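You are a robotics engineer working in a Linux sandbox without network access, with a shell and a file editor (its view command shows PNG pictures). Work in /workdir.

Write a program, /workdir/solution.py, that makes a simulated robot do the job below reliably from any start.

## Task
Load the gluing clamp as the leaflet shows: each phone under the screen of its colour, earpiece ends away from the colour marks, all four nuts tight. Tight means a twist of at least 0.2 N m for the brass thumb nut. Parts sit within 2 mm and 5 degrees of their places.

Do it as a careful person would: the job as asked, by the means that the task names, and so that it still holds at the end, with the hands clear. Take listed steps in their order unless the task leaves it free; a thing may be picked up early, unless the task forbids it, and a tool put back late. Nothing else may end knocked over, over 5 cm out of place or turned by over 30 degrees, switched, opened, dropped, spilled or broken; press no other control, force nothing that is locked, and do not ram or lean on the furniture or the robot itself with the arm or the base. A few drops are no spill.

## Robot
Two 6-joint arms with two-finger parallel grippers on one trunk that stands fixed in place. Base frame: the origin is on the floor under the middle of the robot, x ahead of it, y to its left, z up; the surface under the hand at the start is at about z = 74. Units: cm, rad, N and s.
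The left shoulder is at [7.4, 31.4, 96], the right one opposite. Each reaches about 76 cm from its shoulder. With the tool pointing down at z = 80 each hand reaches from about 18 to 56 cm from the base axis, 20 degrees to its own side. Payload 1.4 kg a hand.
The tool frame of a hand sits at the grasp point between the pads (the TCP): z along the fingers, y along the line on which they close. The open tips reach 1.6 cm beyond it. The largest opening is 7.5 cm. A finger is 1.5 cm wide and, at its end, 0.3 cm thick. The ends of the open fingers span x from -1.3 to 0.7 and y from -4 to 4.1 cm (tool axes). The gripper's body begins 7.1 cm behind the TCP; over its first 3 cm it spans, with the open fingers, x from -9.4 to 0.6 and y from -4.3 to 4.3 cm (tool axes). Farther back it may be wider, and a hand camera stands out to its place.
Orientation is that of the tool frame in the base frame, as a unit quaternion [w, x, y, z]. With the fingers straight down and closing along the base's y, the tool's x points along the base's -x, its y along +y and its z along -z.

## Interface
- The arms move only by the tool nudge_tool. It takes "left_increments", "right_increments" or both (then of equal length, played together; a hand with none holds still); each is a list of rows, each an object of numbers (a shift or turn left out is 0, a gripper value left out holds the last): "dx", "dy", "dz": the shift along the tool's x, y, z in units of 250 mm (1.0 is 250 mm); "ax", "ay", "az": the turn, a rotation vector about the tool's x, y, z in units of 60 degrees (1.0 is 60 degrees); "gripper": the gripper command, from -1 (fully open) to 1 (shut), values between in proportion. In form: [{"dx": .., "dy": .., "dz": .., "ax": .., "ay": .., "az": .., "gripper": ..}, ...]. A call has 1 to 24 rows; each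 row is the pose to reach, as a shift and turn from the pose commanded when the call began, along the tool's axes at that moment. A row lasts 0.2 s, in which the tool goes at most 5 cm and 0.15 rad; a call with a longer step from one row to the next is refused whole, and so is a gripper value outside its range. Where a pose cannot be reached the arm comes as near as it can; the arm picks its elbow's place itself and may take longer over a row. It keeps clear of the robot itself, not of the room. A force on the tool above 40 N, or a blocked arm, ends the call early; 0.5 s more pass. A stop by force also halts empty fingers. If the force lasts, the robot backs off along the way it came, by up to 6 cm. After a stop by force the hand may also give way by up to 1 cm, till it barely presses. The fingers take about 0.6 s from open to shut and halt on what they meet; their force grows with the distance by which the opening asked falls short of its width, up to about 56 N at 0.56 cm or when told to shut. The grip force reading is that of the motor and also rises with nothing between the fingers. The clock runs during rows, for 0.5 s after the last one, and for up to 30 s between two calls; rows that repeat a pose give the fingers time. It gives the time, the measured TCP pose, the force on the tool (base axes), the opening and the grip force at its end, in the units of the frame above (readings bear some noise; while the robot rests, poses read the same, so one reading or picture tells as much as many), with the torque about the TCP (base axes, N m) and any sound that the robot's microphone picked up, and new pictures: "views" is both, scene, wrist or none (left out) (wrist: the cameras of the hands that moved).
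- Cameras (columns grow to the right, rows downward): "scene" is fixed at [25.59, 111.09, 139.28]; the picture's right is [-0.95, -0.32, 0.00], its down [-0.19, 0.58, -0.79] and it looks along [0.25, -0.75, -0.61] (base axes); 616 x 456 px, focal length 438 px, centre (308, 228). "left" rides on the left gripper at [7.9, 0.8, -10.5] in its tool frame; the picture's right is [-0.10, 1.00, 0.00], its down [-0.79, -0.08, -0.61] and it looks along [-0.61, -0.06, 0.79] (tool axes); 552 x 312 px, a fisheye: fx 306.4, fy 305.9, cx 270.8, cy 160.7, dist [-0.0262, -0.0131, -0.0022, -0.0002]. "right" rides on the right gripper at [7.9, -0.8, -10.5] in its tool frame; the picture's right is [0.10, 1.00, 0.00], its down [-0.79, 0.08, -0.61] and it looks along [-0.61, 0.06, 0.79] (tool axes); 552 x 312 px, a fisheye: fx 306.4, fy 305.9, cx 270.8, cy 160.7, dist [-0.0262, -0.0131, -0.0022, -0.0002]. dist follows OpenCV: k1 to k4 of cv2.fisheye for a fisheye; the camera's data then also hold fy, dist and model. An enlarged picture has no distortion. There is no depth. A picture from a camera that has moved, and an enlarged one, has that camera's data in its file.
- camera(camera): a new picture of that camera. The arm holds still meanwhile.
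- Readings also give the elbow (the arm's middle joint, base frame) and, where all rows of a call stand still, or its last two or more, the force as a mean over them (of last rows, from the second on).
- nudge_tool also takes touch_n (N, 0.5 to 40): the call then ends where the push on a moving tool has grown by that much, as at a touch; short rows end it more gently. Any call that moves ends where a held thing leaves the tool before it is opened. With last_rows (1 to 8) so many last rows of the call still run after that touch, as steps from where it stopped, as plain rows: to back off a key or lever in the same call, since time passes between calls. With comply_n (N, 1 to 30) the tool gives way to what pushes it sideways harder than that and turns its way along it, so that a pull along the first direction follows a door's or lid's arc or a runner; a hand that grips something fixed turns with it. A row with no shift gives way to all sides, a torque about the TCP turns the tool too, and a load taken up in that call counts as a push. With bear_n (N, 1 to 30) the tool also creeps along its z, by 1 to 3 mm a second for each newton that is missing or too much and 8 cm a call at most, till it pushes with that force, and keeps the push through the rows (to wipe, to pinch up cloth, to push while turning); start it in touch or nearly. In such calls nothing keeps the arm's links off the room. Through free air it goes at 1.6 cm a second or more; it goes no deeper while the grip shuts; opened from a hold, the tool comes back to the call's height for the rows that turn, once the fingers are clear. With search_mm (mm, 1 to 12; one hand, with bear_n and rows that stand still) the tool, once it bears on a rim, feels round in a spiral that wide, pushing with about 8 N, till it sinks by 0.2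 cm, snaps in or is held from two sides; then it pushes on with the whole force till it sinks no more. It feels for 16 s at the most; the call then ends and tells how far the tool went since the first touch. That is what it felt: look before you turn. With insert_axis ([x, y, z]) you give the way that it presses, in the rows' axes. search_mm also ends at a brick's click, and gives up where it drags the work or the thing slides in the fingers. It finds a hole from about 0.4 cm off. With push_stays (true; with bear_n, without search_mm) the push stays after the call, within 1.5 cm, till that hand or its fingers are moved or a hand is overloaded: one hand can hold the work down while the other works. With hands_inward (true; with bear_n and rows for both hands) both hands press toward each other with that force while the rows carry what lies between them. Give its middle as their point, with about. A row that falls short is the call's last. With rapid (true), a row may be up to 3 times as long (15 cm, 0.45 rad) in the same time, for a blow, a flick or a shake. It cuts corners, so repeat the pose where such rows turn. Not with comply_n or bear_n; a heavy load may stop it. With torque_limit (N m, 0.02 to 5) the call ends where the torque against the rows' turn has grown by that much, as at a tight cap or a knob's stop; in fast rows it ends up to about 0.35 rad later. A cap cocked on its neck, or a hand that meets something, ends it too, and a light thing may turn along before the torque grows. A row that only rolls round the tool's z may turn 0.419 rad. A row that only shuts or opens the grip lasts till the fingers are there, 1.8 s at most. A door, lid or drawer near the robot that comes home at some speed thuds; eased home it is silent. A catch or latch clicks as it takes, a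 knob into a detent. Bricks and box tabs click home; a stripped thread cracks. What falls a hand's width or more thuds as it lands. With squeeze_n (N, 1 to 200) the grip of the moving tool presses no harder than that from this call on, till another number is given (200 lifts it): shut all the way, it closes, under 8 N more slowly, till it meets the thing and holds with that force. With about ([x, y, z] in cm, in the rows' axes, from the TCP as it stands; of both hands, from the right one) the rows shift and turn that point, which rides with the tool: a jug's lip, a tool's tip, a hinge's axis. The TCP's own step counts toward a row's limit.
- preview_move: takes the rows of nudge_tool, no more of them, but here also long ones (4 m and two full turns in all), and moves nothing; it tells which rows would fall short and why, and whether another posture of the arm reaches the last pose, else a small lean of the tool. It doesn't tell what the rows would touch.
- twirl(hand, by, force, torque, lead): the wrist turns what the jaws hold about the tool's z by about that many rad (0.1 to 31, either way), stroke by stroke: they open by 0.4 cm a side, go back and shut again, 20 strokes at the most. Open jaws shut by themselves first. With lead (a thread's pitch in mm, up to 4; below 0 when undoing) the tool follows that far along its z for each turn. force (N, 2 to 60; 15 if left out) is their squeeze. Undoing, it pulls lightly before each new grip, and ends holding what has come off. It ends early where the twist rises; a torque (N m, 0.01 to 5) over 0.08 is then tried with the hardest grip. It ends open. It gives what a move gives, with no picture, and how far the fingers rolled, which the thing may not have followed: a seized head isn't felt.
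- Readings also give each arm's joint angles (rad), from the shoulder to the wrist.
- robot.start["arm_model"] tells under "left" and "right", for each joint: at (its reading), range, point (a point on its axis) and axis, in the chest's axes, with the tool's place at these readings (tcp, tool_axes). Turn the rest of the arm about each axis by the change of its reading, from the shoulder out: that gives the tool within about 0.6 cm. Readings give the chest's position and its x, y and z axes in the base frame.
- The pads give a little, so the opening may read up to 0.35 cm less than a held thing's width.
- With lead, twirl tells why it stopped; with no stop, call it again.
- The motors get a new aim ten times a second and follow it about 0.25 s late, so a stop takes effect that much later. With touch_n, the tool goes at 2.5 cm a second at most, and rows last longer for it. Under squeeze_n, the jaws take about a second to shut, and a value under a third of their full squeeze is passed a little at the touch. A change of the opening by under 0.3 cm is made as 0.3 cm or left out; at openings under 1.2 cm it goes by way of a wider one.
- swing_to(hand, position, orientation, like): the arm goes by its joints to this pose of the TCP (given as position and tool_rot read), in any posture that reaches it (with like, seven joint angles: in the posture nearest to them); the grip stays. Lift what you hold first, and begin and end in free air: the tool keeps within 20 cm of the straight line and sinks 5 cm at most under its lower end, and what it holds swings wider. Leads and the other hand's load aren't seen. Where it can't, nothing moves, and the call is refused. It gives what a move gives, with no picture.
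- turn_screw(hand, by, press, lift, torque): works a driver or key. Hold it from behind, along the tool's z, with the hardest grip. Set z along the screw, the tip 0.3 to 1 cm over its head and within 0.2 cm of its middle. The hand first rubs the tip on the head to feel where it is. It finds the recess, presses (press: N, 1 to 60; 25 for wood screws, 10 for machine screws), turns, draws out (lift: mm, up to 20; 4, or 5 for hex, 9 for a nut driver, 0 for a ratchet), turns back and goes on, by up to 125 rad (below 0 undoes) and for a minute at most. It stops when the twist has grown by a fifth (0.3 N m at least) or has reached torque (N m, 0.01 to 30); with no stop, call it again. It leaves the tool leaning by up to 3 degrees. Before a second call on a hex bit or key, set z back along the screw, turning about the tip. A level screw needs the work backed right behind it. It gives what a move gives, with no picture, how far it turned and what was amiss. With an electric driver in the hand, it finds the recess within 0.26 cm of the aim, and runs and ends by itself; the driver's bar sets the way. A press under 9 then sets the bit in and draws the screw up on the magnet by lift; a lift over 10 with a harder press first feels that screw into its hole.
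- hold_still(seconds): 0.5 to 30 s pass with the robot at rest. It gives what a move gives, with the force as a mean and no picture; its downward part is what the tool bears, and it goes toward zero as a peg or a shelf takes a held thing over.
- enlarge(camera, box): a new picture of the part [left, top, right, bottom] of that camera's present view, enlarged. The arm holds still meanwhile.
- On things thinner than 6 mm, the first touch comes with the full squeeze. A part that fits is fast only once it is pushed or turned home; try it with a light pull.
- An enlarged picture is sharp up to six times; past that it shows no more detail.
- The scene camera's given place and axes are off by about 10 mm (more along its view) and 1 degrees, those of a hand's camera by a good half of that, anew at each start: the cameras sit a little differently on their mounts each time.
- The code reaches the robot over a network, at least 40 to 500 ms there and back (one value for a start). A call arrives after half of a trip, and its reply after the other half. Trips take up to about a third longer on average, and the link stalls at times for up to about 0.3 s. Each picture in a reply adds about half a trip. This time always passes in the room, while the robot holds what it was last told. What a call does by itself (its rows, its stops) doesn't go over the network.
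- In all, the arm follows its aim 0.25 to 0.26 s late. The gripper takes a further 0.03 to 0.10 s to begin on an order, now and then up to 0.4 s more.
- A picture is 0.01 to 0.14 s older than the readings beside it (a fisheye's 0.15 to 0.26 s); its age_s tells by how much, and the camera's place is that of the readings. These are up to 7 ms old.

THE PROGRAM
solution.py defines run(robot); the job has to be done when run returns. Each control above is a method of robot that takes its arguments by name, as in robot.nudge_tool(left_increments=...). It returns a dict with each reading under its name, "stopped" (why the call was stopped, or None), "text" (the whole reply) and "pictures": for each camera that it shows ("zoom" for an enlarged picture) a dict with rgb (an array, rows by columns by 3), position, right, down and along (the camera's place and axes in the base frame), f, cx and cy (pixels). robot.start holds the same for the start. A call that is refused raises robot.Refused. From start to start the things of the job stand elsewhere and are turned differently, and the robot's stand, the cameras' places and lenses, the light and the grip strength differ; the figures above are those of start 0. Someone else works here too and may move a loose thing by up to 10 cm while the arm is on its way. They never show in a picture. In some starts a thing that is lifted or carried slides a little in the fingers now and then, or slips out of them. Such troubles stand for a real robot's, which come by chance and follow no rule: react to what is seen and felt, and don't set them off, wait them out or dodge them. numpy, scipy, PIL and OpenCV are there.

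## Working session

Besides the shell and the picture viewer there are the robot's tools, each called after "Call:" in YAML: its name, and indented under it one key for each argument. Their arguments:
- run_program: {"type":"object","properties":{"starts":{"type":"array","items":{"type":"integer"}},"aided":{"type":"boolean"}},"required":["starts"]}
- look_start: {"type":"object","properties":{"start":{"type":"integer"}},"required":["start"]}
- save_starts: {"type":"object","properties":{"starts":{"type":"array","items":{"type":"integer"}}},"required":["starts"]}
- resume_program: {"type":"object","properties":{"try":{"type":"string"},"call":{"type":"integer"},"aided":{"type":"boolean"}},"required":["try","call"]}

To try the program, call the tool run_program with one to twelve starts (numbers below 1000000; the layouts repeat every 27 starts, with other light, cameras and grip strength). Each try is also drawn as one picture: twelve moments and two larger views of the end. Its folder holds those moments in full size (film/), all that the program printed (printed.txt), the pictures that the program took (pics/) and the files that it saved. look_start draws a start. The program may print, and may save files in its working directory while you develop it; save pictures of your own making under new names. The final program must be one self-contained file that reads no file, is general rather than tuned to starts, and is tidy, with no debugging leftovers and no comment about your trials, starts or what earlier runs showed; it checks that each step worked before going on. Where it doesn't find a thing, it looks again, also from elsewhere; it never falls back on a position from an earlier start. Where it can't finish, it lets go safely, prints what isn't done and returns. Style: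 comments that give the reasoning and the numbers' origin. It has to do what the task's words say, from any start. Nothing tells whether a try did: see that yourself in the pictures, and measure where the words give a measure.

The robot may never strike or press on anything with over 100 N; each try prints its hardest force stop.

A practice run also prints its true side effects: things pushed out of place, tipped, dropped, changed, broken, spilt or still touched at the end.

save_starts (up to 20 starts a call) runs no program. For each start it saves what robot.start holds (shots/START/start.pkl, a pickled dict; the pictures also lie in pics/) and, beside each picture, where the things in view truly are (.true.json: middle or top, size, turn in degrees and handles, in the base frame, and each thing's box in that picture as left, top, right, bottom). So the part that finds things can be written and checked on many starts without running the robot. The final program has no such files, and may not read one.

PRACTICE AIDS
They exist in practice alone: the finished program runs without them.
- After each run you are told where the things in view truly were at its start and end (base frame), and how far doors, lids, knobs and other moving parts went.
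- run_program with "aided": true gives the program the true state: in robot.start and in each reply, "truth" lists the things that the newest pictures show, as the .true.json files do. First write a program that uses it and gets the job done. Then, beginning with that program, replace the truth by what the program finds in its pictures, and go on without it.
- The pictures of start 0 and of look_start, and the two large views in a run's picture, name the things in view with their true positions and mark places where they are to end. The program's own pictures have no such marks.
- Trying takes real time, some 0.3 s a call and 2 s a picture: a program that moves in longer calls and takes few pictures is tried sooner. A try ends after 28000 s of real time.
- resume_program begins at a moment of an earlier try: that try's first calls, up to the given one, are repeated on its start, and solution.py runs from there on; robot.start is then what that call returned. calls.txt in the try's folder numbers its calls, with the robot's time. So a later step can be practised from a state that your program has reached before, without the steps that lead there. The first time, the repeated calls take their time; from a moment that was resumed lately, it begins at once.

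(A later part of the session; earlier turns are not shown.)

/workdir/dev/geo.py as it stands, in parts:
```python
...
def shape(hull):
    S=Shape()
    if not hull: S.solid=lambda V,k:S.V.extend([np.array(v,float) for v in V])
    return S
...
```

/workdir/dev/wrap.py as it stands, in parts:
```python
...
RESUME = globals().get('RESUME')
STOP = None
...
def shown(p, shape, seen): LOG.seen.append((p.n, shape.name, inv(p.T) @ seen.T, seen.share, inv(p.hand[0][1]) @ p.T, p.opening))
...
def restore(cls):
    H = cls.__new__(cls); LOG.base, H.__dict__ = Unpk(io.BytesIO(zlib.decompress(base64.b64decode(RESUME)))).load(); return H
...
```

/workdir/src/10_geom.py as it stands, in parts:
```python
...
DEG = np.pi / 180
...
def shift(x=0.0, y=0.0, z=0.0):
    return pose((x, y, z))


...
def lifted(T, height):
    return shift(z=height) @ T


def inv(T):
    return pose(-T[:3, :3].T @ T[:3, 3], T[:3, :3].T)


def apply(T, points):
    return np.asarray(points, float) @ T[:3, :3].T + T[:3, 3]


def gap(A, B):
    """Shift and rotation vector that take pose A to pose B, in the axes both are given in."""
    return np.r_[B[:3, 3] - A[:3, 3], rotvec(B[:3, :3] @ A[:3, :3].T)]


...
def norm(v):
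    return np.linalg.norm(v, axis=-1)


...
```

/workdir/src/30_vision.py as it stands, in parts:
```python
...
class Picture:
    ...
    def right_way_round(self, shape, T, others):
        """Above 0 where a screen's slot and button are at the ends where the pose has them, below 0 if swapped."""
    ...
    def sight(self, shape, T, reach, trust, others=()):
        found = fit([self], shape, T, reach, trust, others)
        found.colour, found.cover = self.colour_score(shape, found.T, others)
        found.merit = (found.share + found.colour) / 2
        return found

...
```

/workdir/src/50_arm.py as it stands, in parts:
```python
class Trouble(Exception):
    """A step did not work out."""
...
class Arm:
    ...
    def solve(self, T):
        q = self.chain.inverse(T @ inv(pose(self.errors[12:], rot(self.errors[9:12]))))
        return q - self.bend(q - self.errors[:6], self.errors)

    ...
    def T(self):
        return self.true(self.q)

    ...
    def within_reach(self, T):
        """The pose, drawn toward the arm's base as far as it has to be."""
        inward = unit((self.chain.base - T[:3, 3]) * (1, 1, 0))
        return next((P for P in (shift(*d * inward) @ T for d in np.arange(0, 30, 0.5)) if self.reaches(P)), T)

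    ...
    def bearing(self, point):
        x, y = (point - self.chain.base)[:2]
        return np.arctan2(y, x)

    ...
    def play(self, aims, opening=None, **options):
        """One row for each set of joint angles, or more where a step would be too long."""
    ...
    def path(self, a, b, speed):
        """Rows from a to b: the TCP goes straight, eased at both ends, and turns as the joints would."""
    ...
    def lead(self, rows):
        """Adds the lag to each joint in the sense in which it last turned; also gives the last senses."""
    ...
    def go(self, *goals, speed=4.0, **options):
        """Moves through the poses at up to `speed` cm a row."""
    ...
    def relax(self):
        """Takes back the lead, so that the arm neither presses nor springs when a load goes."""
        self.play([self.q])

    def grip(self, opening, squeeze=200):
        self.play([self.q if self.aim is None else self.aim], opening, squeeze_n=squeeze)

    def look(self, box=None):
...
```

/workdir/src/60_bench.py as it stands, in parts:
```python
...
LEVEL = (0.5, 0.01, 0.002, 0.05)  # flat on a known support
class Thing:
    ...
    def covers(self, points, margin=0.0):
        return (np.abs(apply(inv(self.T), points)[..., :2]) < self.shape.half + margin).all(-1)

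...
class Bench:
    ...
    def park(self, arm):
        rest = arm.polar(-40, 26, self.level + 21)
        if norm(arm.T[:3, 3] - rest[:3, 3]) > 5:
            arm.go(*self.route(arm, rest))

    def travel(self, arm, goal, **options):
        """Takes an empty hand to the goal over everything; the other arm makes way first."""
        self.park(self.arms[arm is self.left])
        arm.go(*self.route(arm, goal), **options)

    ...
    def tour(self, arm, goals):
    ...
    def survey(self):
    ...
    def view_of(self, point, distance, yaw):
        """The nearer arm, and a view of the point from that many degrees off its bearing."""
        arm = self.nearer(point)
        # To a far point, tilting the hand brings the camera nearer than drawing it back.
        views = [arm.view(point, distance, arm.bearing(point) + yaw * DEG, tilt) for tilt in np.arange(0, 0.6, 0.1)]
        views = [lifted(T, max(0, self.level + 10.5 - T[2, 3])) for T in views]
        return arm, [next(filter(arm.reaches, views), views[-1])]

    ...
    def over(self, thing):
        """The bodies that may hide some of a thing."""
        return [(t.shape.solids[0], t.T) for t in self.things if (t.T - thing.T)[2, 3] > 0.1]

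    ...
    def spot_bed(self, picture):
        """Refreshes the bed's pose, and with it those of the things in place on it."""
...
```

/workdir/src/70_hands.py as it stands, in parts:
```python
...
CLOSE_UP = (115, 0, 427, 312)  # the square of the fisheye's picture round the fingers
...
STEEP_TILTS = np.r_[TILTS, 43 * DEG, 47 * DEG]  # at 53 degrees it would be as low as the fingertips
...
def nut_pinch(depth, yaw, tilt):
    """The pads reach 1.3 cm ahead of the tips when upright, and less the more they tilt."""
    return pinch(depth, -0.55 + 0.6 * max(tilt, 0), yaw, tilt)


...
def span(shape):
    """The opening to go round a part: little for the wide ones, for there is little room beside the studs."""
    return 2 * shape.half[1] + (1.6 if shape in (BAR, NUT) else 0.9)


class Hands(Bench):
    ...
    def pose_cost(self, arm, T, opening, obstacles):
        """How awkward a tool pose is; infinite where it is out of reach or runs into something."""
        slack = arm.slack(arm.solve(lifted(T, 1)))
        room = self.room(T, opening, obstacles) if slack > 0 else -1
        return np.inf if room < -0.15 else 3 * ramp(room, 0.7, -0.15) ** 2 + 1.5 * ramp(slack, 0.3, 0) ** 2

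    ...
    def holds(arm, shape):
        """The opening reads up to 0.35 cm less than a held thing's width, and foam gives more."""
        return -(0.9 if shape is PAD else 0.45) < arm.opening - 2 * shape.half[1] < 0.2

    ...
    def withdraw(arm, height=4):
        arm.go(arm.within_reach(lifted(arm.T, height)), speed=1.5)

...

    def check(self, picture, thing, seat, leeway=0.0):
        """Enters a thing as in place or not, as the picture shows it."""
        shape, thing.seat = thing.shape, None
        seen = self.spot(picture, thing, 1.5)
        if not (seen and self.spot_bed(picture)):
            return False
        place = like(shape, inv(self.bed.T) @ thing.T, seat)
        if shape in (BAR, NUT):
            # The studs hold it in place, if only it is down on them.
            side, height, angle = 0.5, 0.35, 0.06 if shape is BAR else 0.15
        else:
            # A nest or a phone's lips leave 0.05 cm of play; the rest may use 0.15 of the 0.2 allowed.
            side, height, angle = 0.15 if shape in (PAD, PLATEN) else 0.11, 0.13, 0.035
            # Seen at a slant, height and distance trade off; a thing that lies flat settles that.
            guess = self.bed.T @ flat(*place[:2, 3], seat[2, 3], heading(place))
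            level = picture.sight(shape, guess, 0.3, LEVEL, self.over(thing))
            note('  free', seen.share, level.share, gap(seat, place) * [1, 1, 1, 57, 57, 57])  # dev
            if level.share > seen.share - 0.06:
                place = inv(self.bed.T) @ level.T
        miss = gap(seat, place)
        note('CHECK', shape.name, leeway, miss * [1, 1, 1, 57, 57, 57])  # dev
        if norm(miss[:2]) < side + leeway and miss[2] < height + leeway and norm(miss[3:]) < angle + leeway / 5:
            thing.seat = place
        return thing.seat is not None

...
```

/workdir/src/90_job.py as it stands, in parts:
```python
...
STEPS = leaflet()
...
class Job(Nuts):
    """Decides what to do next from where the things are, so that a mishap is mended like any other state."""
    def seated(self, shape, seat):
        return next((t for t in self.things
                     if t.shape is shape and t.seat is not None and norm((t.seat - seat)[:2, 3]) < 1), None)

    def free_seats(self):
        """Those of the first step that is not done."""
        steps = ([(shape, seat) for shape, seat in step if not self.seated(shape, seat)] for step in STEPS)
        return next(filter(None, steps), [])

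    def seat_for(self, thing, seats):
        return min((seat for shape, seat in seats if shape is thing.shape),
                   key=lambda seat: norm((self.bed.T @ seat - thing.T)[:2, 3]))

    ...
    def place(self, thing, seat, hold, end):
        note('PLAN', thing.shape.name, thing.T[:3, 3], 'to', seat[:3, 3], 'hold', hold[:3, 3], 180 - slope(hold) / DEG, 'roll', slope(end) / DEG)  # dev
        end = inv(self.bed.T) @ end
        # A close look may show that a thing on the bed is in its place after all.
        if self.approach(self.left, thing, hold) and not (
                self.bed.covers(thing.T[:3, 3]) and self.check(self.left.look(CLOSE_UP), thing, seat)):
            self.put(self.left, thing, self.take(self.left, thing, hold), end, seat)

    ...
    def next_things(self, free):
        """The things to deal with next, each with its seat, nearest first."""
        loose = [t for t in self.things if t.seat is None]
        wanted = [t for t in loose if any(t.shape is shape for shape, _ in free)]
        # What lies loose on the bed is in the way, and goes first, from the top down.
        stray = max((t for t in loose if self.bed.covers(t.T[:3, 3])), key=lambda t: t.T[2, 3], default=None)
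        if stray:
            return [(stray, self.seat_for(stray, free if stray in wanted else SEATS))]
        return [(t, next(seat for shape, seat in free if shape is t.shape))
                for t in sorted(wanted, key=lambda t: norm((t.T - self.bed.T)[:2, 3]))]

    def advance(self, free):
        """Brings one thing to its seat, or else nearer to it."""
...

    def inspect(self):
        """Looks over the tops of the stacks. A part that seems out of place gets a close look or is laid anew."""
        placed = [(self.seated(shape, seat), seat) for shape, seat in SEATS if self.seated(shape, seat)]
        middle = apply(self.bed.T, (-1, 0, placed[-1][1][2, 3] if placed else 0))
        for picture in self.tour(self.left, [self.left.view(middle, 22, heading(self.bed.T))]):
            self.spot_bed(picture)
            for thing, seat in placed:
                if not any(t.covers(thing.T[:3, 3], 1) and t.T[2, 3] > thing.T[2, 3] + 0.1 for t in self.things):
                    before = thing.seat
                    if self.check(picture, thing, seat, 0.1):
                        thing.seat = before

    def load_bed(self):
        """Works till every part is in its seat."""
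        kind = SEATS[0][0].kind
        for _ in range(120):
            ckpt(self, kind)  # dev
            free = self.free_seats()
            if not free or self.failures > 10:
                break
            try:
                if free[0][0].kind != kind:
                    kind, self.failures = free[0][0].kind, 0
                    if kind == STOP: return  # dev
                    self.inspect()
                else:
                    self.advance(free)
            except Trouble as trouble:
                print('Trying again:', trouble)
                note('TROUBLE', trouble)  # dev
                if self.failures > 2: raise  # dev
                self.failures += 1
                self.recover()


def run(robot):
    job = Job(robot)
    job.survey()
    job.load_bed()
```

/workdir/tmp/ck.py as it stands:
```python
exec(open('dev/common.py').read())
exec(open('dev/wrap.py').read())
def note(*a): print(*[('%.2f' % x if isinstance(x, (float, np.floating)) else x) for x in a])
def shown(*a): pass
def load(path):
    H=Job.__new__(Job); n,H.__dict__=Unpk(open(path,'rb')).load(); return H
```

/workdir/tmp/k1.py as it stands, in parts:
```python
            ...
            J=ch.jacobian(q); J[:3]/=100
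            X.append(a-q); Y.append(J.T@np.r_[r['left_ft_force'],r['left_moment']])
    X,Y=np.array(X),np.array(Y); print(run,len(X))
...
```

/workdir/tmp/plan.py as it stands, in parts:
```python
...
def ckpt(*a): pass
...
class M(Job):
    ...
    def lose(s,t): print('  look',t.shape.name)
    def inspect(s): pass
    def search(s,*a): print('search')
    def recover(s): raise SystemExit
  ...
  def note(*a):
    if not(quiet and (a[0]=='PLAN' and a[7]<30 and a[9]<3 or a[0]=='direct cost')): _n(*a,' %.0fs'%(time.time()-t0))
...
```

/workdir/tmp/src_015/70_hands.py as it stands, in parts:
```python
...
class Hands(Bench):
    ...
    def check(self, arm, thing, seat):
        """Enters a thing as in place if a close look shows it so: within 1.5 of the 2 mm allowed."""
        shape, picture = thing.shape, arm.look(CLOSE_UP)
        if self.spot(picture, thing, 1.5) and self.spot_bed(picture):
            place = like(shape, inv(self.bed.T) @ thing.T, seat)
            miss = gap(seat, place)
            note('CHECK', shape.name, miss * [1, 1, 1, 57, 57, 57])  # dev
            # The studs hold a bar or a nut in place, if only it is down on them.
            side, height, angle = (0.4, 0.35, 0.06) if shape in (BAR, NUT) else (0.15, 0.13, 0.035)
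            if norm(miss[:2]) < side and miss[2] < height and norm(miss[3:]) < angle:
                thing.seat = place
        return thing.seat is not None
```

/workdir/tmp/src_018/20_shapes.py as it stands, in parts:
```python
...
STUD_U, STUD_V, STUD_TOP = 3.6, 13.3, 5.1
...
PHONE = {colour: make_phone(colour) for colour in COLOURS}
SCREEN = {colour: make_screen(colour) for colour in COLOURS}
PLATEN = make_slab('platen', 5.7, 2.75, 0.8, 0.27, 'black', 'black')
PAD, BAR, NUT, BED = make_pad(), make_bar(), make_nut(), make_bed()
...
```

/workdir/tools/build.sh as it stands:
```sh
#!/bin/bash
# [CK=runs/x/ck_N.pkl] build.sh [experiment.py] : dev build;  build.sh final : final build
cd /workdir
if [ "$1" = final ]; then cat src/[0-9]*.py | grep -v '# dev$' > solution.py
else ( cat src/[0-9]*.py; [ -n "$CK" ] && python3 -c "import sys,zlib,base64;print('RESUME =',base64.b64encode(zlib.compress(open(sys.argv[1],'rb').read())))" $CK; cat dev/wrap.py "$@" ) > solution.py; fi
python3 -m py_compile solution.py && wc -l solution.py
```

```bash
cd /workdir; grep -E "NUT|arc|gripped" runs/014_start3/notes.txt | cut -c1-170 | head -24; cat > src/80_nuts.py <<'E'


# ---------------------------------------------------------------- turning the nuts

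NUT_DOWN = PHONE['gold'].thick + SCREEN['gold'].thick + PAD.thick + PLATEN.thick + BAR.thick + NUT.thick
TIGHT = 0.35  # N m: the 0.2 asked, and room for the error of a twist reckoned from the motors


class Nuts(Hands):
    """The far nuts are out of reach of an upright hand, so a tilted one swings round the stud."""

    def stroke(self, nut, widest):
        """The hand's tilt, and its headings over the widest clockwise stroke that it can make round the nut."""
        arm, obstacles, ways = self.left, self.obstacles(nut), []
        centre = shift(*apply(self.bed.T, (*nut.seat[:2, 3], NUT_DOWN)))
        yaws = arm.bearing(centre[:3, 3]) + np.arange(12, -13, -1) * 0.125
        for tilt in STEEP_TILTS:
            costs = np.array([self.pose_cost(arm, centre @ nut_pinch(1.0, yaw, tilt), span(NUT), obstacles)
                              for yaw in yaws])
            ways += [(costs[i:j].max() + 2 * tilt + abs(i + j - 25) / 50 - 4 * np.log(j - i - 1), tilt, yaws[i:j])
                     for i in range(25) for j in range(i + 3, min(i + int(widest / 0.125), 24) + 2)]
        cost, tilt, yaws = min(ways, key=cost_of)
        if cost == np.inf:
            raise Trouble('the hand finds no room to turn a nut')
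        note('STROKE', nut.seat[:3, 3], cost, tilt / DEG, (yaws[[0, -1]] - arm.bearing(centre[:3, 3])) / DEG)  # dev
        return tilt, yaws

    def spot_nut(self, nut):
        """Refreshes how far down its stud a nut is."""
        picture = self.left.look(CLOSE_UP)
        self.spot_bed(picture) or self.spot_bed(self.left.look())
        stud = np.sign(nut.seat[:2, 3]) * (STUD_U, STUD_V)
        seen = max((picture.sight(NUT, self.bed.T @ shift(*stud, nut.seat[2, 3] + w), 0.2, (0.1, 0.2, 0.01, 0.01))
                    for w in (0, -0.3, 0.3)), key=lambda s: s.share)
        shown(picture, NUT, seen)  # dev
        note('NUT', seen.share, seen.count, (inv(self.bed.T) @ seen.T)[:3, 3] - (*stud, 0))  # dev
        if seen.share < 0.4:
            raise Trouble('a nut is not made out on its stud')
        nut.T, nut.seat = seen.T, inv(self.bed.T) @ seen.T

    def wind(self, nut, widest, squeeze, enough):
        """Turns a nut on till enough(twist) says so; the squeeze lets the fingers slip before harm is done.

        Returns the number of strokes.
        """
        arm, (tilt, yaws) = self.left, self.stroke(nut, widest)

        def grasp(yaw, depth=1.0):
            return shift(*nut.T[:3, 3]) @ nut_pinch(depth, yaw, tilt)

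        def swing(yaws, depth=1.0):
            aims, _ = arm.lead([arm.solve(grasp(yaw, depth)) for yaw in yaws])
            arm.play(aims + aims[-1:] * 3)
            note('arc', gap(grasp(yaws[-1], depth), arm.T) * [1, 1, 1, 57, 57, 57], arm.reply['left_ft_force'], arm.reply['left_moment'], arm.opening)  # dev
            return arm.reply['left_moment'][2]
        self.travel(arm, arm.within_reach(lifted(grasp(yaws[0]), 3)), opening=span(NUT))
        self.spot_nut(nut)
        arm.go(grasp(yaws[0]), speed=1.0)
        self.spot_nut(nut)
        # A stroke with open fingers shows what the joints' own friction adds to the reading.
        idle = swing(yaws)
        for count in range(1, 60):
            swing(yaws[::-1])
            self.spot_nut(nut)
            arm.relax()
            arm.grip(0, squeeze)
            if not self.holds(arm, NUT):
                raise Trouble('the fingers missed a nut')
            # Aimed a little low, the hand sets the threads into each other and follows them.
            twist = swing(yaws, 1.12) - idle
            note('TWIST', count, squeeze, twist, arm.reply['left_grip_force'])  # dev
            arm.relax()
            arm.grip(span(NUT))
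            if enough(twist):
                self.withdraw(arm)
                return count
        raise Trouble('a nut does not get tight')

    def tighten(self):
        nuts = sorted((t for t in self.things if t.shape is NUT), key=lambda t: -t.seat[0, 3])
        for nut in nuts:
            self.wind(nut, 3.0, 10, lambda twist: twist > 0.15 or nut.seat[2, 3] < NUT_DOWN + 0.15)
            ckpt(self, 'run down')  # dev
E
cat > tmp/e.py <<'E'
import sys; sys.path.insert(0,'tools'); from ed import *
cut(90, "    def free_seats(self):", "    def seat_for", '''    def next_step(self):
        """The number of the first step that is not done, and its free seats."""
        for number, step in enumerate(STEPS):
            free = [(shape, seat) for shape, seat in step if not self.seated(shape, seat)]
            if free:
                return number, free
        return len(STEPS), []

    def stray(self):
        """The topmost of the things that lie on the bed but not in their place."""
        return max((t for t in self.things if t.seat is None and self.bed.covers(t.T[:3, 3])),
                   key=lambda t: t.T[2, 3], default=None)

''')
cut(90, "        loose = [t for t in self.things if t.seat is None]\n", "        if stray:\n", '''        wanted = [t for t in self.things if t.seat is None and any(t.shape is shape for shape, _ in free)]
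        # What lies loose on the bed is in the way, and goes first.
        stray = self.stray()
''')
cut(90, "    def inspect(self):", "def run(robot)", '''    def inspect(self):
        """Looks over the tops of the stacks. A part that seems out of place loses its seat and so gets a close look."""
        tops = [thing for thing in self.things if thing.seat is not None and thing.shape not in (BAR, NUT)
                and not any(t.covers(thing.T[:3, 3], 1) and (t.T - thing.T)[2, 3] > 0.1 for t in self.things)]
        for picture in self.tour(*self.view_of(apply(self.bed.T, (-1, 0, 2)), 22, 0)) if tops else ():
            for thing in tops if self.spot_bed(picture) else ():
                seen = picture.sight(thing.shape, thing.T, 0.3, LEVEL, self.over(thing))
                miss = gap(thing.T, seen.T)
                note('INSPECT', thing.shape.name, seen.share, seen.colour, seen.cover, seen.count, miss * [1, 1, 1, 57, 57, 57])  # dev
                shown(picture, thing.shape, seen)  # dev
                if seen.cover > 0.35 and (seen.share < 0.4 or norm(miss[:2]) > 0.25 or abs(miss[5]) > 0.05):
                    thing.seat = None

    def load_bed(self):
        """Works till every part is in its seat."""
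        furthest, doubt = 0, False
        for _ in range(120):
            number, free = self.next_step()
            ckpt(self, number)  # dev
            if number == STOP: return  # dev
            if number > furthest:
                furthest, doubt, self.failures = number, True, 0
            try:
                if doubt and not self.stray():
                    doubt = False
                    self.inspect()
                elif not free:
                    return
                else:
                    self.advance(free)
            except Trouble as trouble:
                print('Trying again:', trouble)
                note('TROUBLE', trouble)  # dev
                if self.failures > 3: raise  # dev
                self.failures, doubt = self.failures + 1, True
                self.recover()


''')
sub(70, "def check(self, picture, thing, seat, leeway=0.0):", "def check(self, picture, thing, seat):")
sub(70, "note('CHECK', shape.name, leeway, ", "note('CHECK', shape.name, ")
sub(70, "if norm(miss[:2]) < side + leeway and miss[2] < height + leeway and norm(miss[3:]) < angle + leeway / 5:", "if norm(miss[:2]) < side and miss[2] < height and norm(miss[3:]) < angle:")
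E
python3 tmp/e.py; cat > dev/x6.py <<'E'
def experiment(robot):
    if RESUME: J = restore(Job)
    else:
        J = Job(robot); J.survey()
    J.load_bed()
    ckpt(J, 'loaded')
E
cat >> tmp/plan.py <<'E'
    else:
      for t in J.things:
        if t.shape is NUT: J.stroke(t,3.0)
E
sed -i 's/    def inspect(s): pass/    def inspect(s): pass\n    def look_at(s,t): pass/' tmp/plan.py; (timeout 500 python3 tmp/plan.py q 12 2 > tmp/o1 2>&1 &  timeout 500 python3 tmp/plan.py q 1 0 > tmp/o2 2>&1; wait); cat tmp/o1 tmp/o2 | cut -c1-200
```

```text
[54 153] gripped 3.31
[85 192] arc [-0.03 -0.12  0.00  0.01 -0.02 -0.17] [-5.4, 3.2, -0.9] [0.03, -0.07, 0.05] 2.51
[89 194] NUT True w 5.678 [-0.01  0.06] 0.38
[90 199] arc [-0.02  0.00  0.09 -0.21 -0.25 -0.08] [-4.5, 2.9, 0.5] [-0.06, -0.05, -0.04] 4.21
[91 200] gripped 2.99
[92 205] arc [0.05 0.28 0.16 0.56 0.08 0.30] [-4.4, 2.7, -1.0] [0.01, -0.03, 0.11] 2.48
[94 206] NUT True w 5.650 [-0.02  0.09] 0.18
[95 212] arc [-0.04  0.05  0.07 -0.12 -0.32 -0.14] [-4.1, 3.2, 0.1] [-0.06, -0.01, -0.04] 4.19
[96 213] gripped 2.99
[97 218] arc [-0.00  0.01  0.22 -0.05  0.14  0.33] [-5.1, 2.3, -0.5] [-0.01, -0.06, 0.05] 2.35
[99 219] NUT True w 5.590 [-0.01  0.07] 0.22
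[100 225] arc [-0.01 -0.03  0.14 -0.27 -0.20 -0.04] [-3.2, 3.6, 1.2] [-0.02, -0.01, -0.05] 4.14
[101 226] gripped 2.94
[102 231] arc [-0.01 -0.02  0.27 -0.15 -0.04  0.30] [-5.5, 2.9, 1.3] [0.04, -0.04, 0.05] 2.53
[104 232] NUT True w 5.554 [-0.01  0.07] 0.15
[105 237] arc [ 0.02  0.00  0.20 -0.01 -0.09 -0.01] [-4.3, 2.2, 0.1] [-0.07, 0.0, -0.05] 4.23
[106 238] gripped 3.04
[107 244] arc [-0.02 -0.04  0.21 -0.21  0.04  0.14] [-3.0, 1.1, 2.5] [0.03, -0.06, 0.06] 2.46
[109 245] NUT True w 5.533 [-0.01  0.10] 0.17
[110 250] arc [ 0.03 -0.04  0.18 -0.26 -0.23 -0.28] [-3.8, 2.7, 0.5] [-0.06, -0.01, -0.08] 4.16
[111 251] gripped 2.97
[112 256] arc [ 0.01 -0.05  0.26 -0.11  0.00  0.25] [-4.9, 2.6, 0.7] [0.0, -0.05, 0.09] 2.35
[114 257] NUT True w 5.461 [-0.01  0.06] 0.18
[115 263] arc [ 0.05 -0.04  0.11 -0.20 -0.40  0.07] [-3.8, 3.4, -0.2] [-0.04, -0.01, -0.08] 4.14
== start 12 [61.7 15.0] [('bar', array([49.5, 15.0]), 90), ('bar', array([44.9, 15.0]), 90)] []
PLAN blue phone [47.1 58.2 75.0] to [ 0.0 -8.4  0.6] hold [0.3 0.0 1.0] 34.00 roll 0.00  0s
RELAY right blue screen [ 47.1 -15.0  75.5] to [47.1 -6.0 75.5] 0.00 hold [-1.2  0.0  1.5] 0.00  1s
PLAN blue screen [47.1 -6.0 75.5] to [ 0.0 -8.4  0.9] hold [-0.2  0.0  1.3] 34.00 roll 0.00  1s
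RELAY right gold screen [ 47.1 -24.0  75.5] to [47.1 -6.0 75.5] 0.00 hold [-1.2  0.0  1.5] 0.00  1s
  look pad
RAKE left pad [65.8 59.9 75.2] -41.00 by [ 2.2 -2.4  0.0  0.0  0.0 50.6] from [-7.1 -1.7 -0.6] 8 34.00  2s
PLAN pad [68.0 57.5 75.2] to [ 0.0 -8.4  1.7] hold [-4.8  0.0  0.7] 39.00 roll 0.00  2s
RELAY right platen [63.3 -6.0 75.2] to [47.1 -6.0 76.0] -30.00 hold [-1.7  0.0  0.8] 34.00  3s
RELAY right platen [ 66.1 -14.4  75.2] to [47.1 -6.0 76.0] 180.00 hold [ 1.7 -0.0  0.8] 34.00  3s
RELAY right platen [ 54.4 -31.9  75.2] to [47.1 -6.0 76.0] 0.00 hold [-1.7  0.0  1.0] 0.00  3s
PLAN platen [47.1 -6.0 76.0] to [ 0.0 -8.4  2.5] hold [-0.7  0.0  0.8] 34.00 roll 0.00  3s
PLAN bar [49.5 15.0 75.4] to [-3.6  0.0  3.5] hold [-1.3  0.0  0.7] 29.00 roll 4.00  4s
PLAN bar [44.9 15.0 75.4] to [3.6 0.0 3.5] hold [-1.1  0.0  0.7] 34.00 roll 18.00  4s
PLAN nut [38.2  5.8 75.8] to [  3.6 -13.3   5.7] hold [-1.2  0.0  0.3] 43.00 roll 0.00  5s
STROKE [-3.6 13.3  5.7] -11.16 23.00 [ 71.6 -71.6]  5s
STROKE [  3.6 -13.3   5.7] -6.38 47.00 [ 28.6 -28.6]  5s
STROKE [ -3.6 -13.3   5.7] -9.28 47.00 [ 57.3 -57.3]  5s
STROKE [ 3.6 13.3  5.7] -9.26 47.00 [ 57.3 -57.3]  5s
== start 2 [56.7 20.0] [('bar', array([44.5, 20.0]), 90), ('bar', array([39.9, 20.0]), 90)] []
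RELAY right gold screen [ 42.1 -19.0  75.5] to [42.1 -1.0 75.5] 0.00 hold [-1.2  0.0  1.5] 0.00  0s
  look pad
RAKE left pad [55.1 64.1 75.2] 118.00 by [-7.1 -3.8  0.0  0.0  0.0  0.0] from [ 0.0 -4.1 -0.6] 8 39.00  2s
PLAN platen [58.3 -1.0 75.2] to [0.0 8.4 2.5] hold [-0.7  0.0  0.8] 34.00 roll 0.00  2s
RELAY right platen [ 58.3 -10.0  75.2] to [42.1 -1.0 76.0] 0.00 hold [-2.2  0.0  1.0] 16.00  3s
RELAY right platen [ 54.9 -27.2  75.2] to [42.1 -1.0 76.0] 0.00 hold [-1.2  0.0  1.0] 0.00  3s
PLAN bar [39.9 20.0 75.4] to [3.6 0.0 3.5] hold [-1.3  0.0  0.7] 29.00 roll 8.00  3s
STROKE [  3.6 -13.3   5.7] -9.37 47.00 [ 57.3 -57.3]  4s
STROKE [-3.6 13.3  5.7] -12.43 8.00 [ 85.9 -85.9]  4s
STROKE [ -3.6 -13.3   5.7] -11.04 23.00 [ 71.6 -71.6]  4s
STROKE [ 3.6 13.3  5.7] -10.38 29.00 [ 64.5 -64.5]  4s
== start 1 [46.7 15.0] [('bar', array([34.5, 15.0]), 90), ('bar', array([29.9, 15.0]), 90)] []
RELAY right gold screen [ 32.1 -24.0  75.5] to [32.1 -6.0 75.5] 0.00 hold [-1.2  0.0  1.5] 0.00  0s
RELAY right platen [ 46.1 -17.8  75.2] to [32.1 -6.0 76.0] 180.00 hold [ 1.2 -0.0  1.0] 0.00  1s
RELAY right platen [ 49.2 -30.6  75.2] to [32.1 -6.0 76.0] 0.00 hold [-1.2  0.0  1.0] 0.00  1s
STROKE [  3.6 -13.3   5.7] -11.03 23.00 [ 71.6 -71.6]  1s
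STROKE [ 3.6 13.3  5.7] -12.71 0.00 [ 85.9 -85.9]  1s
STROKE [-3.6 13.3  5.7] -12.71 0.00 [ 85.9 -85.9]  2s
STROKE [ -3.6 -13.3   5.7] -12.62 0.00 [ 85.9 -85.9]  2s
== start 0 [51.7 30.0] [('bar', array([39.5, 30.0]), 90), ('bar', array([34.9, 30.0]), 90)] []
RELAY left white phone [35.2 60.7 75.0] to [37.7 55.0 75.0] 120.00 hold [ 1.2 -0.0  1.2] 0.00  1s
RELAY left pad [53.3 69.0 75.2] to [37.1  9.0 76.0] 0.00 hold [-2.7  0.0  0.8] 34.00  1s
PLAN platen [59.9 -4.4 75.2] to [0.0 0.0 2.5] hold [ 2.3 -0.0  0.7] 39.00 roll 0.00  1s
RELAY right platen [ 54.3 -18.8  75.2] to [37.1  9.0 76.0] 150.00 hold [ 1.2 -0.0  1.0] 0.00  1s
STROKE [  3.6 -13.3   5.7] -11.93 16.00 [ 85.9 -85.9]  2s
STROKE [ 3.6 13.3  5.7] -11.93 16.00 [ 85.9 -85.9]  2s
STROKE [-3.6 13.3  5.7] -12.71 0.00 [ 85.9 -85.9]  2s
STROKE [ -3.6 -13.3   5.7] -12.71 0.00 [ 85.9 -85.9]  2s
```

```bash
cd /workdir; sed -i 's/costs\[i:j\].max() + 2 \* tilt + abs/costs[i:j].max() + (tilt \/ 0.45) ** 2 + abs/' src/80_nuts.py; cat > dev/x6.py <<'E'
def experiment(robot):
    if RESUME: J = restore(Job)
    else:
        J = Job(robot); J.survey()
    J.load_bed()
    ckpt(J, 'loaded')
    J.tighten()
    nuts = sorted((t for t in J.things if t.shape is NUT), key=lambda t: -t.seat[0, 3])
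    for squeeze, most, lim in ((10, 8, 0.12), (20, 4, 0.3), (30, 2, 0.5)):
        for nut in nuts:
            seen = []
            J.wind(nut, 1.3, squeeze, lambda tw: seen.append(tw) or len(seen) >= most or sum(t > lim for t in seen) >= 2)
        ckpt(J, 'round %d' % squeeze)
    J.park(J.left)
E
tools/build.sh dev/x6.py
```

```text
1966 solution.py
```

Call:
run_program:
  starts: [1,6,9,12]

```text
start 1: the program ran to its end; ended at 2038 s after 1329 calls; force stops 0; side effects: none; picture: runs/019_start1/film.png
truly, at the start (base frame, cm): gluing clamp bed middle [46.7, 15.0, 77.6], turned -90.0 degrees; open white phone middle [32.1, 45.0, 74.8], turned -90.0 degrees; white replacement screen middle [32.1, -6.0, 75.4], turned -90.0 degrees; orange foam pad middle [48.3, 60.5, 74.8], turned 34.0 degrees; black platen middle [48.3, -6.0, 74.8], turned -90.0 degrees; open gold phone middle [32.1, 36.0, 74.8], turned -90.0 degrees; gold replacement screen middle [32.1, -24.0, 75.4], turned -90.0 degrees; orange foam pad middle [53.1, 49.2, 74.8], turned -81.0 degrees; black platen middle [46.1, -17.8, 74.8], turned 104.0 degrees; open blue phone middle [31.4, 57.3, 74.8], turned 46.0 degrees; blue replacement screen middle [32.1, -15.0, 75.4], turned -90.0 degrees; orange foam pad middle [47.9, 39.7, 74.8], turned -67.0 degrees; black platen middle [49.2, -30.6, 74.8], turned -120.0 degrees; red clamp bar middle [34.5, 15.0, 74.9], turned -90.0 degrees; red clamp bar middle [29.9, 15.0, 74.9], turned -90.0 degrees; brass thumb nut middle [22.2, 21.6, 74.7], turned -7.0 degrees
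truly, at the end (base frame, cm): gluing clamp bed middle [46.7, 15.0, 77.6], turned -90.0 degrees; open white phone middle [46.7, 23.4, 76.2], turned -90.0 degrees; white replacement screen middle [46.7, 23.4, 76.6], turned -90.0 degrees; orange foam pad middle [46.7, 6.7, 77.1], turned 90.0 degrees; black platen middle [46.6, 23.5, 77.9], turned -90.0 degrees; open gold phone middle [46.7, 15.0, 76.2], turned -90.0 degrees; gold replacement screen middle [46.7, 15.0, 76.6], turned -90.0 degrees; orange foam pad middle [46.7, 15.0, 77.1], turned -90.0 degrees; black platen middle [46.7, 15.0, 77.9], turned 90.0 degrees; open blue phone middle [46.7, 6.6, 76.2], turned -90.0 degrees; blue replacement screen middle [46.7, 6.7, 76.6], turned -90.0 degrees; orange foam pad middle [46.7, 23.4, 77.1], turned -90.0 degrees; black platen middle [46.6, 6.6, 77.9], turned -90.0 degrees; red clamp bar middle [34.5, 11.7, 74.9], turned -90.0 degrees; red clamp bar middle [37.3, -4.7, 75.5], turned -86.0 degrees; brass thumb nut middle [22.2, 21.6, 74.7], turned -7.0 degrees
Trying again: the bar is not made out in the fingers
Trying again: the bar does not lie between the fingers as planned
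Trying again: the bar does not lie between the fingers as planned
Trying again: the bed is not made out
Trying again: the bar was not where it had been seen
CRASH Trouble('the bar was not where it had been seen')

start 6: the program ran to its end; ended at 2556 s after 2177 calls; force stops 0; side effects: cure bar0 is still touched; picture: runs/019_start6/film.png
truly, at the start (base frame, cm): gluing clamp bed middle [56.7, 15.0, 77.6], turned -90.0 degrees; open white phone middle [42.1, 45.0, 74.8], turned -90.0 degrees; white replacement screen middle [42.1, -6.0, 75.4], turned -90.0 degrees; orange foam pad middle [57.5, 58.8, 74.8], turned -164.0 degrees; black platen middle [58.3, -6.0, 74.8], turned -90.0 degrees; open gold phone middle [42.1, 36.0, 74.8], turned -90.0 degrees; gold replacement screen middle [42.1, -24.0, 75.4], turned -90.0 degrees; orange foam pad middle [58.3, 45.0, 74.8], turned -90.0 degrees; black platen middle [64.8, -14.4, 74.8], turned 98.0 degrees; open blue phone middle [44.0, 59.7, 74.8], turned 108.0 degrees; blue replacement screen middle [42.1, -15.0, 75.4], turned -90.0 degrees; orange foam pad middle [58.3, 36.0, 74.8], turned -90.0 degrees; black platen middle [62.3, -29.4, 74.8], turned -4.0 degrees; red clamp bar middle [44.5, 15.0, 74.9], turned -90.0 degrees; red clamp bar middle [39.9, 15.0, 74.9], turned -90.0 degrees; brass thumb nut middle [32.1, 38.5, 74.9], turned 172.0 degrees
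truly, at the end (base frame, cm): gluing clamp bed middle [56.7, 15.0, 77.6], turned -90.0 degrees; open white phone middle [56.7, 23.4, 76.2], turned -90.0 degrees; orange foam pad middle [56.8, 6.5, 77.1], turned 90.0 degrees; black platen middle [56.7, 23.5, 77.9], turned -90.0 degrees; open gold phone middle [56.7, 15.0, 76.2], turned -90.0 degrees; gold replacement screen middle [56.7, 15.1, 76.6], turned -90.0 degrees; orange foam pad middle [56.7, 15.0, 77.1], turned -90.0 degrees; black platen middle [56.6, 15.0, 77.9], turned 90.0 degrees; open blue phone middle [56.7, 6.6, 76.2], turned -90.0 degrees; blue replacement screen middle [56.7, 6.7, 76.6], turned -90.0 degrees; orange foam pad middle [56.7, 23.4, 77.1], turned -90.0 degrees; black platen middle [56.6, 6.6, 77.9], turned -90.0 degrees; red clamp bar middle [56.5, 16.5, 81.8], turned -90.0 degrees; red clamp bar middle [53.0, 15.0, 78.8], turned -90.0 degrees; brass thumb nut middle [32.1, 38.5, 74.9], turned 172.0 degrees; brass thumb nut middle [35.2, 18.5, 75.1], turned -90.0 degrees
Trying again: the platen does not land in its place
Trying again: the platen does not land in its place
Trying again: the fingers did not get down beside the platen
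Trying again: the bar does not land in its place
Trying again: the bar does not land in its place
Trying again: the bar does not land in its place
Trying again: the bar does not land in its place
Trying again: the bar does not land in its place
CRASH Trouble('the bar does not land in its place')

start 9: the program ran to its end; ended at 802 s after 445 calls; force stops 0; side effects: none; picture: runs/019_start9/film.png
truly, at the start (base frame, cm): gluing clamp bed middle [51.7, 30.0, 77.6], turned -90.0 degrees; open white phone middle [37.1, 60.0, 74.8], turned -90.0 degrees; white replacement screen middle [37.1, 9.0, 75.4], turned -90.0 degrees; orange foam pad middle [58.7, 72.4, 74.8], turned 40.0 degrees; black platen middle [53.3, 9.0, 74.8], turned -90.0 degrees; open gold phone middle [37.1, 51.0, 74.8], turned -90.0 degrees; gold replacement screen middle [37.1, -9.0, 75.4], turned -90.0 degrees; orange foam pad middle [53.3, 60.0, 74.8], turned -90.0 degrees; black platen middle [53.3, 0.0, 74.8], turned -90.0 degrees; open blue phone middle [37.1, 69.0, 74.8], turned -90.0 degrees; blue replacement screen middle [37.1, 0.0, 75.4], turned -90.0 degrees; orange foam pad middle [53.3, 51.0, 74.8], turned -90.0 degrees; black platen middle [53.6, -12.6, 74.8], turned -177.0 degrees; red clamp bar middle [39.5, 30.0, 74.9], turned -90.0 degrees; red clamp bar middle [34.9, 30.0, 74.9], turned -90.0 degrees; brass thumb nut middle [28.1, 12.6, 75.1], turned 18.0 degrees
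truly, at the end (base frame, cm): gluing clamp bed middle [51.7, 30.0, 77.6], turned -90.0 degrees; open white phone middle [51.7, 38.4, 76.2], turned -90.0 degrees; white replacement screen middle [51.6, 38.4, 76.6], turned -90.0 degrees; orange foam pad middle [63.9, 71.6, 74.7], turned 114.0 degrees; black platen middle [53.3, 9.0, 74.8], turned -90.0 degrees; open gold phone middle [51.7, 30.0, 76.2], turned -90.0 degrees; gold replacement screen middle [51.7, 30.1, 76.6], turned -90.0 degrees; orange foam pad middle [51.7, 30.0, 77.2], turned -90.0 degrees; black platen middle [53.3, 0.0, 74.8], turned -90.0 degrees; open blue phone middle [51.7, 21.6, 76.2], turned -90.0 degrees; blue replacement screen middle [51.7, 21.6, 76.6], turned -90.0 degrees; orange foam pad middle [51.7, 38.4, 77.2], turned -90.0 degrees; black platen middle [53.6, -12.6, 74.8], turned -177.0 degrees; red clamp bar middle [39.5, 30.0, 74.9], turned -90.0 degrees; red clamp bar middle [34.9, 30.0, 74.9], turned -90.0 degrees; brass thumb nut middle [28.1, 12.6, 75.1], turned 17.0 degrees
Trying again: no hold is found for the pad
Trying again: no hold is found for the pad
Trying again: no hold is found for the pad
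Trying again: no hold is found for the pad
Trying again: no hold is found for the pad
CRASH Trouble('no hold is found for the pad')

start 12: the program ran to its end; ended at 822 s after 578 calls; force stops 0; side effects: cure blue screen is still touched; picture: runs/019_start12/film.png
truly, at the start (base frame, cm): gluing clamp bed middle [61.7, 15.0, 77.6], turned -90.0 degrees; open white phone middle [47.1, 45.0, 74.8], turned -90.0 degrees; white replacement screen middle [47.1, -6.0, 75.4], turned -90.0 degrees; orange foam pad middle [65.8, 59.9, 74.8], turned -131.0 degrees; black platen middle [63.3, -6.0, 74.8], turned -90.0 degrees; open gold phone middle [47.1, 36.0, 74.8], turned -90.0 degrees; gold replacement screen middle [47.1, -24.0, 75.4], turned -90.0 degrees; orange foam pad middle [63.3, 45.0, 74.8], turned -90.0 degrees; black platen middle [66.1, -14.4, 74.8], turned 94.0 degrees; open blue phone middle [47.1, 58.2, 74.8], turned 4.0 degrees; blue replacement screen middle [47.1, -15.0, 75.4], turned -90.0 degrees; orange foam pad middle [63.3, 36.0, 74.8], turned -90.0 degrees; black platen middle [54.4, -31.9, 74.7], turned -75.0 degrees; red clamp bar middle [49.5, 15.0, 74.9], turned -90.0 degrees; red clamp bar middle [44.9, 15.0, 74.9], turned -90.0 degrees; brass thumb nut middle [38.2, 28.2, 75.1], turned -99.0 degrees
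truly, at the end (base frame, cm): gluing clamp bed middle [61.7, 15.0, 77.6], turned -90.0 degrees; open white phone middle [61.7, 23.4, 76.2], turned -90.0 degrees; white replacement screen middle [61.6, 23.4, 76.6], turned -90.0 degrees; orange foam pad middle [65.8, 59.9, 74.8], turned -131.0 degrees; black platen middle [63.3, -6.0, 74.8], turned -90.0 degrees; open gold phone middle [61.7, 15.0, 76.2], turned -90.0 degrees; gold replacement screen middle [47.1, -24.0, 75.4], turned -90.0 degrees; orange foam pad middle [63.3, 45.0, 74.8], turned -90.0 degrees; black platen middle [66.1, -14.4, 74.8], turned 94.0 degrees; open blue phone middle [61.7, 6.6, 76.2], turned -90.0 degrees; blue replacement screen middle [46.3, -5.3, 75.9], turned -86.0 degrees; orange foam pad middle [63.3, 36.0, 74.8], turned -90.0 degrees; black platen middle [54.4, -31.9, 74.7], turned -75.0 degrees; red clamp bar middle [49.5, 15.0, 74.9], turned -90.0 degrees; red clamp bar middle [44.9, 15.0, 74.9], turned -90.0 degrees; brass thumb nut middle [38.2, 28.2, 75.1], turned -99.0 degrees
Trying again: the gold phone does not land in its place
Trying again: the right arm stopped: stopped in row 4 (right hand): the held thing left the tool; the commanded pose is now the measured one
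Trying again: the blue screen does not lie between the fingers as planned
Trying again: the bed is not made out
Trying again: the blue screen does not lie between the fingers as planned
Trying again: the fingers missed the blue screen
CRASH Trouble('the fingers missed the blue screen')
```

```bash
cd /workdir; cat > tools/n.sh <<'E'
#!/bin/bash
# n.sh RUN [from to] : notes without the bulk
f=$(ls -d /workdir/runs/$1*)/notes.txt
if [ -z "$2" ]; then grep -E "PLAN|RELAY|RAKE|TROUBLE|END|Error|STROKE" $f | cut -c1-${W:-130}
else awk -v a=$2 -v b=$3 '/^\[[0-9]+ [0-9]+\]/{n=substr($1,2)+0} n>=a&&n<=b' $f | grep -vE "${X:-spot\?|pulse|CKPT| go (left|right)}" | cut -c1-${W:-150}; fi
E
chmod +x tools/n.sh; tools/n.sh 019_start1/ | tail -32
```

```text
/workdir/runs/019_start1/notes.txt:[82 233] PLAN gold phone [34.45 35.07 74.83] to [0.00 0.00 0.62] hold [-1.15  0.00  1.18] 0.00 
/workdir/runs/019_start1/notes.txt:[115 297] PLAN white phone [34.54 44.14 74.65] to [0.00 8.40 0.62] hold [-1.40  0.00  1.18] 8.0
/workdir/runs/019_start1/notes.txt:[148 343] PLAN blue phone [34.43 56.54 74.89] to [ 0.00 -8.40  0.62] hold [-1.15  0.00  1.15] 1
/workdir/runs/019_start1/notes.txt:[184 402] PLAN white screen [32.44 -7.09 75.34] to [0.00 8.40 0.92] hold [-1.65  0.00  1.50] 0.
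/workdir/runs/019_start1/notes.txt:[218 448] PLAN blue screen [ 32.05 -15.96  75.55] to [ 0.00 -8.40  0.92] hold [-1.15  0.00  1.4
/workdir/runs/019_start1/notes.txt:[250 493] RELAY right gold screen [ 31.70 -25.15  75.35] to [32.09 -7.19 75.55] -2.71 hold [-1.
/workdir/runs/019_start1/notes.txt:[275 535] PLAN gold screen [32.26 -7.29 75.49] to [0.00 0.00 0.92] hold [-1.15  0.00  1.50] 0.0
/workdir/runs/019_start1/notes.txt:[305 583] PLAN pad [50.07 38.07 74.92] to [0.00 8.40 1.72] hold [-1.15  0.00  1.00] 0.00 roll 0
/workdir/runs/019_start1/notes.txt:[338 630] PLAN pad [55.95 47.27 74.88] to [0.00 0.00 1.72] hold [-1.15  0.00  0.97] 16.00 roll 
/workdir/runs/019_start1/notes.txt:[372 684] RAKE left pad [51.92 58.93 74.85] 121.39 by [-1.54 -3.32  0.18  0.19  0.64 13.42] fro
/workdir/runs/019_start1/notes.txt:[384 712] PLAN pad [51.22 56.61 74.81] to [ 0.00 -8.40  1.72] hold [ 1.15 -0.00  0.97] 16.00 ro
/workdir/runs/019_start1/notes.txt:[422 768] PLAN platen [48.70 -7.80 74.90] to [0.00 8.40 2.52] hold [-1.37  0.00  0.92] 23.00 ro
/workdir/runs/019_start1/notes.txt:[470 833] RELAY right platen [ 45.92 -19.42  74.87] to [32.09 -7.19 76.05] -2.71 hold [-1.15  0
/workdir/runs/019_start1/notes.txt:[493 871] PLAN platen [32.17 -7.23 76.06] to [0.00 0.00 2.52] hold [-1.15  0.00  1.00] 0.00 rol
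/workdir/runs/019_start1/notes.txt:[527 924] RELAY right platen [ 48.56 -32.12  74.82] to [32.09 -7.19 76.05] 177.29 hold [ 1.15 -
/workdir/runs/019_start1/notes.txt:[551 963] PLAN platen [32.10 -7.18 76.07] to [ 0.00 -8.40  2.52] hold [ 1.40 -0.00  1.00] 8.00 
/workdir/runs/019_start1/notes.txt:[595 1027] PLAN bar [35.52 13.78 75.31] to [-3.60  0.00  3.52] hold [-1.43  0.00  0.82] 23.00 r
/workdir/runs/019_start1/notes.txt:[755 1241] TROUBLE the bar is not made out in the fingers
/workdir/runs/019_start1/notes.txt:[772 1270] PLAN bar [30.89 14.00 75.35] to [-3.60  0.00  3.52] hold [-1.43  0.00  0.82] 23.00 r
/workdir/runs/019_start1/notes.txt:[817 1335] PLAN bar [44.36 14.20 79.15] to [-3.60  0.00  3.52] hold [-1.43  0.00  0.82] 23.00 r
/workdir/runs/019_start1/notes.txt:[969 1529] PLAN bar [43.95 14.89 80.01] to [-3.60  0.00  3.52] hold [-1.43  0.00  0.82] 23.00 r
/workdir/runs/019_start1/notes.txt:[1038 1620] PLAN bar [44.22 14.90 80.12] to [-3.60  0.00  3.52] hold [-1.43  0.00  0.82] 23.00 
/workdir/runs/019_start1/notes.txt:[1092 1691] PLAN bar [43.97 13.45 80.06] to [-3.60  0.00  3.52] hold [-1.43  0.00  0.82] 23.00 
/workdir/runs/019_start1/notes.txt:[1103 1705] TROUBLE the bar does not lie between the fingers as planned
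/workdir/runs/019_start1/notes.txt:[1105 1709] PLAN bar [43.91 12.46 80.26] to [-3.60  0.00  3.52] hold [-1.26  0.00  0.75] 29.00 
/workdir/runs/019_start1/notes.txt:[1114 1719] TROUBLE the bar does not lie between the fingers as planned
/workdir/runs/019_start1/notes.txt:[1116 1722] PLAN bar [43.97 13.74 80.10] to [-3.60  0.00  3.52] hold [-1.43  0.00  0.82] 23.00 
/workdir/runs/019_start1/notes.txt:[1301 1984] TROUBLE the bed is not made out
/workdir/runs/019_start1/notes.txt:[1315 2008] PLAN bar [43.72 14.84 80.25] to [-3.60  0.00  3.52] hold [-1.26  0.00  0.75] 29.00 
/workdir/runs/019_start1/notes.txt:[1329 2038] TROUBLE the bar was not where it had been seen
/workdir/runs/019_start1/notes.txt:[1329 2038] END real 2649 cpu 259grep: /workdir/runs/019_start1/film: Is a directory
grep: /workdir/runs/019_start1/film.png: binary file matches
grep: /workdir/runs/019_start1/log.pkl: binary file matches
grep: /workdir/runs/019_start1/pics: Is a directory
grep: /workdir/runs/019_start1/solution.py/notes.txt: Not a directory
```

```bash
cd /workdir; sed -i 's#^f=.*#f=/workdir/runs/$1/notes.txt#' tools/n.sh; X="spot\?|pulse|CKPT| go (left|right)|  bed|held" tools/n.sh 019_start1 595 690 | head -60;  tools/n.sh 019_start1 595 625 | grep -E "bed|held" | head -14
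```

```text
[595 1027] INSPECT platen 0.97 0.74 0.71 96 [-0.01 -0.06 -0.00  0.01  0.01 -0.21]
[595 1027] INSPECT platen 0.65 0.78 0.79 52 [-0.02  0.02 -0.00 -0.00  0.00 -0.13]
[595 1027] INSPECT platen 0.95 0.57 1.00 118 [-0.04 -0.01  0.00  0.00 -0.02 -0.05]
[595 1027] direct cost 0.00
[595 1027] PLAN bar [35.52 13.78 75.31] to [-3.60  0.00  3.52] hold [-1.43  0.00  0.82] 23.00 roll 0.24
[597 1032]   spot bar 0.91 0.95 0.56 136 [ 0.13 -0.40 -0.04 -0.00 -0.00 -0.00]
[599 1034]   spot bar 0.87 0.99 0.56 195 [ 0.04 -0.04  0.03 -0.00 -0.00  0.00]
[602 1040] lower 1.97 4.81 [-1.06  0.59 -2.02  0.03  0.06 -0.00] [-0.5, 0.8, 3.6]
[603 1040]   spot bar 0.82 0.98 0.57 211 [-0.03 -0.02 -0.00 -0.00  0.00 -0.00]
[603 1040] before grip 157.00 [-0.11  0.17 -0.04  0.03  0.02 -0.00]
[605 1042] gripped 2.16 50.80 [-0.06  0.14 -0.04  0.03  0.02 -0.00]
[607 1044] carry at 84.05
[609 1048] miss [-0.33  1.14  1.88 -0.51  0.33  0.11]
[611 1051] miss [0.15 1.13 1.01 0.57 0.47 0.01]
[617 1060] miss [ 0.22 -0.08  0.88 -2.91  0.43  0.02]
[622 1066] miss [ 0.24  0.35  0.84 -3.51  0.06  0.15]
[626 1071] miss [ 0.26  1.04  0.69 -4.14  0.46 -0.19]
[632 1079] miss [ 0.16  1.23  0.42 -7.26  1.62 -0.18]
[634 1082] miss [ 0.20  2.50  0.42 -7.14  1.68 -0.23]
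[636 1084] miss [ 0.24  3.04  0.42 -7.59  2.06 -0.21]
[637 1087] lower 1.22 3.12 [-0.48  0.28 -1.68  0.02  0.04  0.00] [-0.3, 0.8, -0.3]
[638 1087] miss [-0.31  2.91 -1.01 -6.71  4.38 -0.05]
[641 1090] miss [ 0.35  2.35  0.87 -7.45  1.74 -0.33]
[647 1099] miss [  0.51   0.88   0.71 -11.32   1.88   0.35]
[653 1107] miss [  0.18   0.05   0.63 -13.78   3.09   0.21]
[659 1115] miss [  0.14   1.07   0.31 -14.01   3.19   0.16]
[661 1118] miss [  0.21   0.94   0.57 -14.21   2.92   0.13]
[667 1126] miss [  0.29  -0.20   0.63 -16.49   3.37  -0.27]
[673 1133] miss [  0.22   1.12   0.30 -15.76   3.62  -0.11]
[674 1136] lower 1.10 2.91 [-0.33  0.10 -1.18  0.01  0.03 -0.00] [-1.4, -0.5, 1.3]
[675 1136] miss [ -0.17   1.19  -0.69 -15.28   5.08   0.15]
[678 1140] miss [  0.35   1.55   0.77 -15.91   3.28  -0.25]
[684 1149] miss [  0.34   0.27   0.69 -19.49   4.09   0.04]
[690 1156] miss [  0.20   0.04   0.66 -20.15   4.78   0.09]
[595 1027]   bed 0.93 433 [ 0.07  0.26 -0.01 -0.00  0.00  0.00] [0.01 0.01 0.02]
[607 1044]   held 0.77 0.95 141 [ 0.00 -0.04  0.00  0.00 -0.00 -0.00] [0.01 0.20 0.03]
[609 1048]   held 0.65 0.91 117 [ 0.08  1.08  0.10 -0.02 -0.00  0.01] [0.02 0.26 0.04]
[609 1048]   bed 0.93 190 [ 0.13 -0.08  0.00 -0.00  0.00 -0.00] [0.02 0.02 0.04]
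[611 1051]   held 0.57 0.70 104 [ 0.05  1.13 -0.03  0.01  0.00 -0.00] [0.01 0.25 0.04]
[611 1051]   bed 0.90 209 [-0.11 -0.18 -0.01 -0.00 -0.00 -0.00] [0.02 0.02 0.03]
[617 1060]   held 0.69 0.58 128 [-0.00 -0.08  0.01  0.00 -0.00 -0.00] [0.01 0.25 0.04]
[617 1060]   bed 0.91 207 [ 0.06  0.07 -0.02  0.00  0.00  0.00] [0.02 0.02 0.03]
[622 1066]   held 0.74 0.56 136 [ 0.02  0.43 -0.01 -0.01 -0.01  0.00] [0.01 0.25 0.04]
[622 1066]   bed 0.93 217 [-0.00  0.00  0.01 -0.00 -0.00 -0.00] [0.02 0.02 0.03]
```

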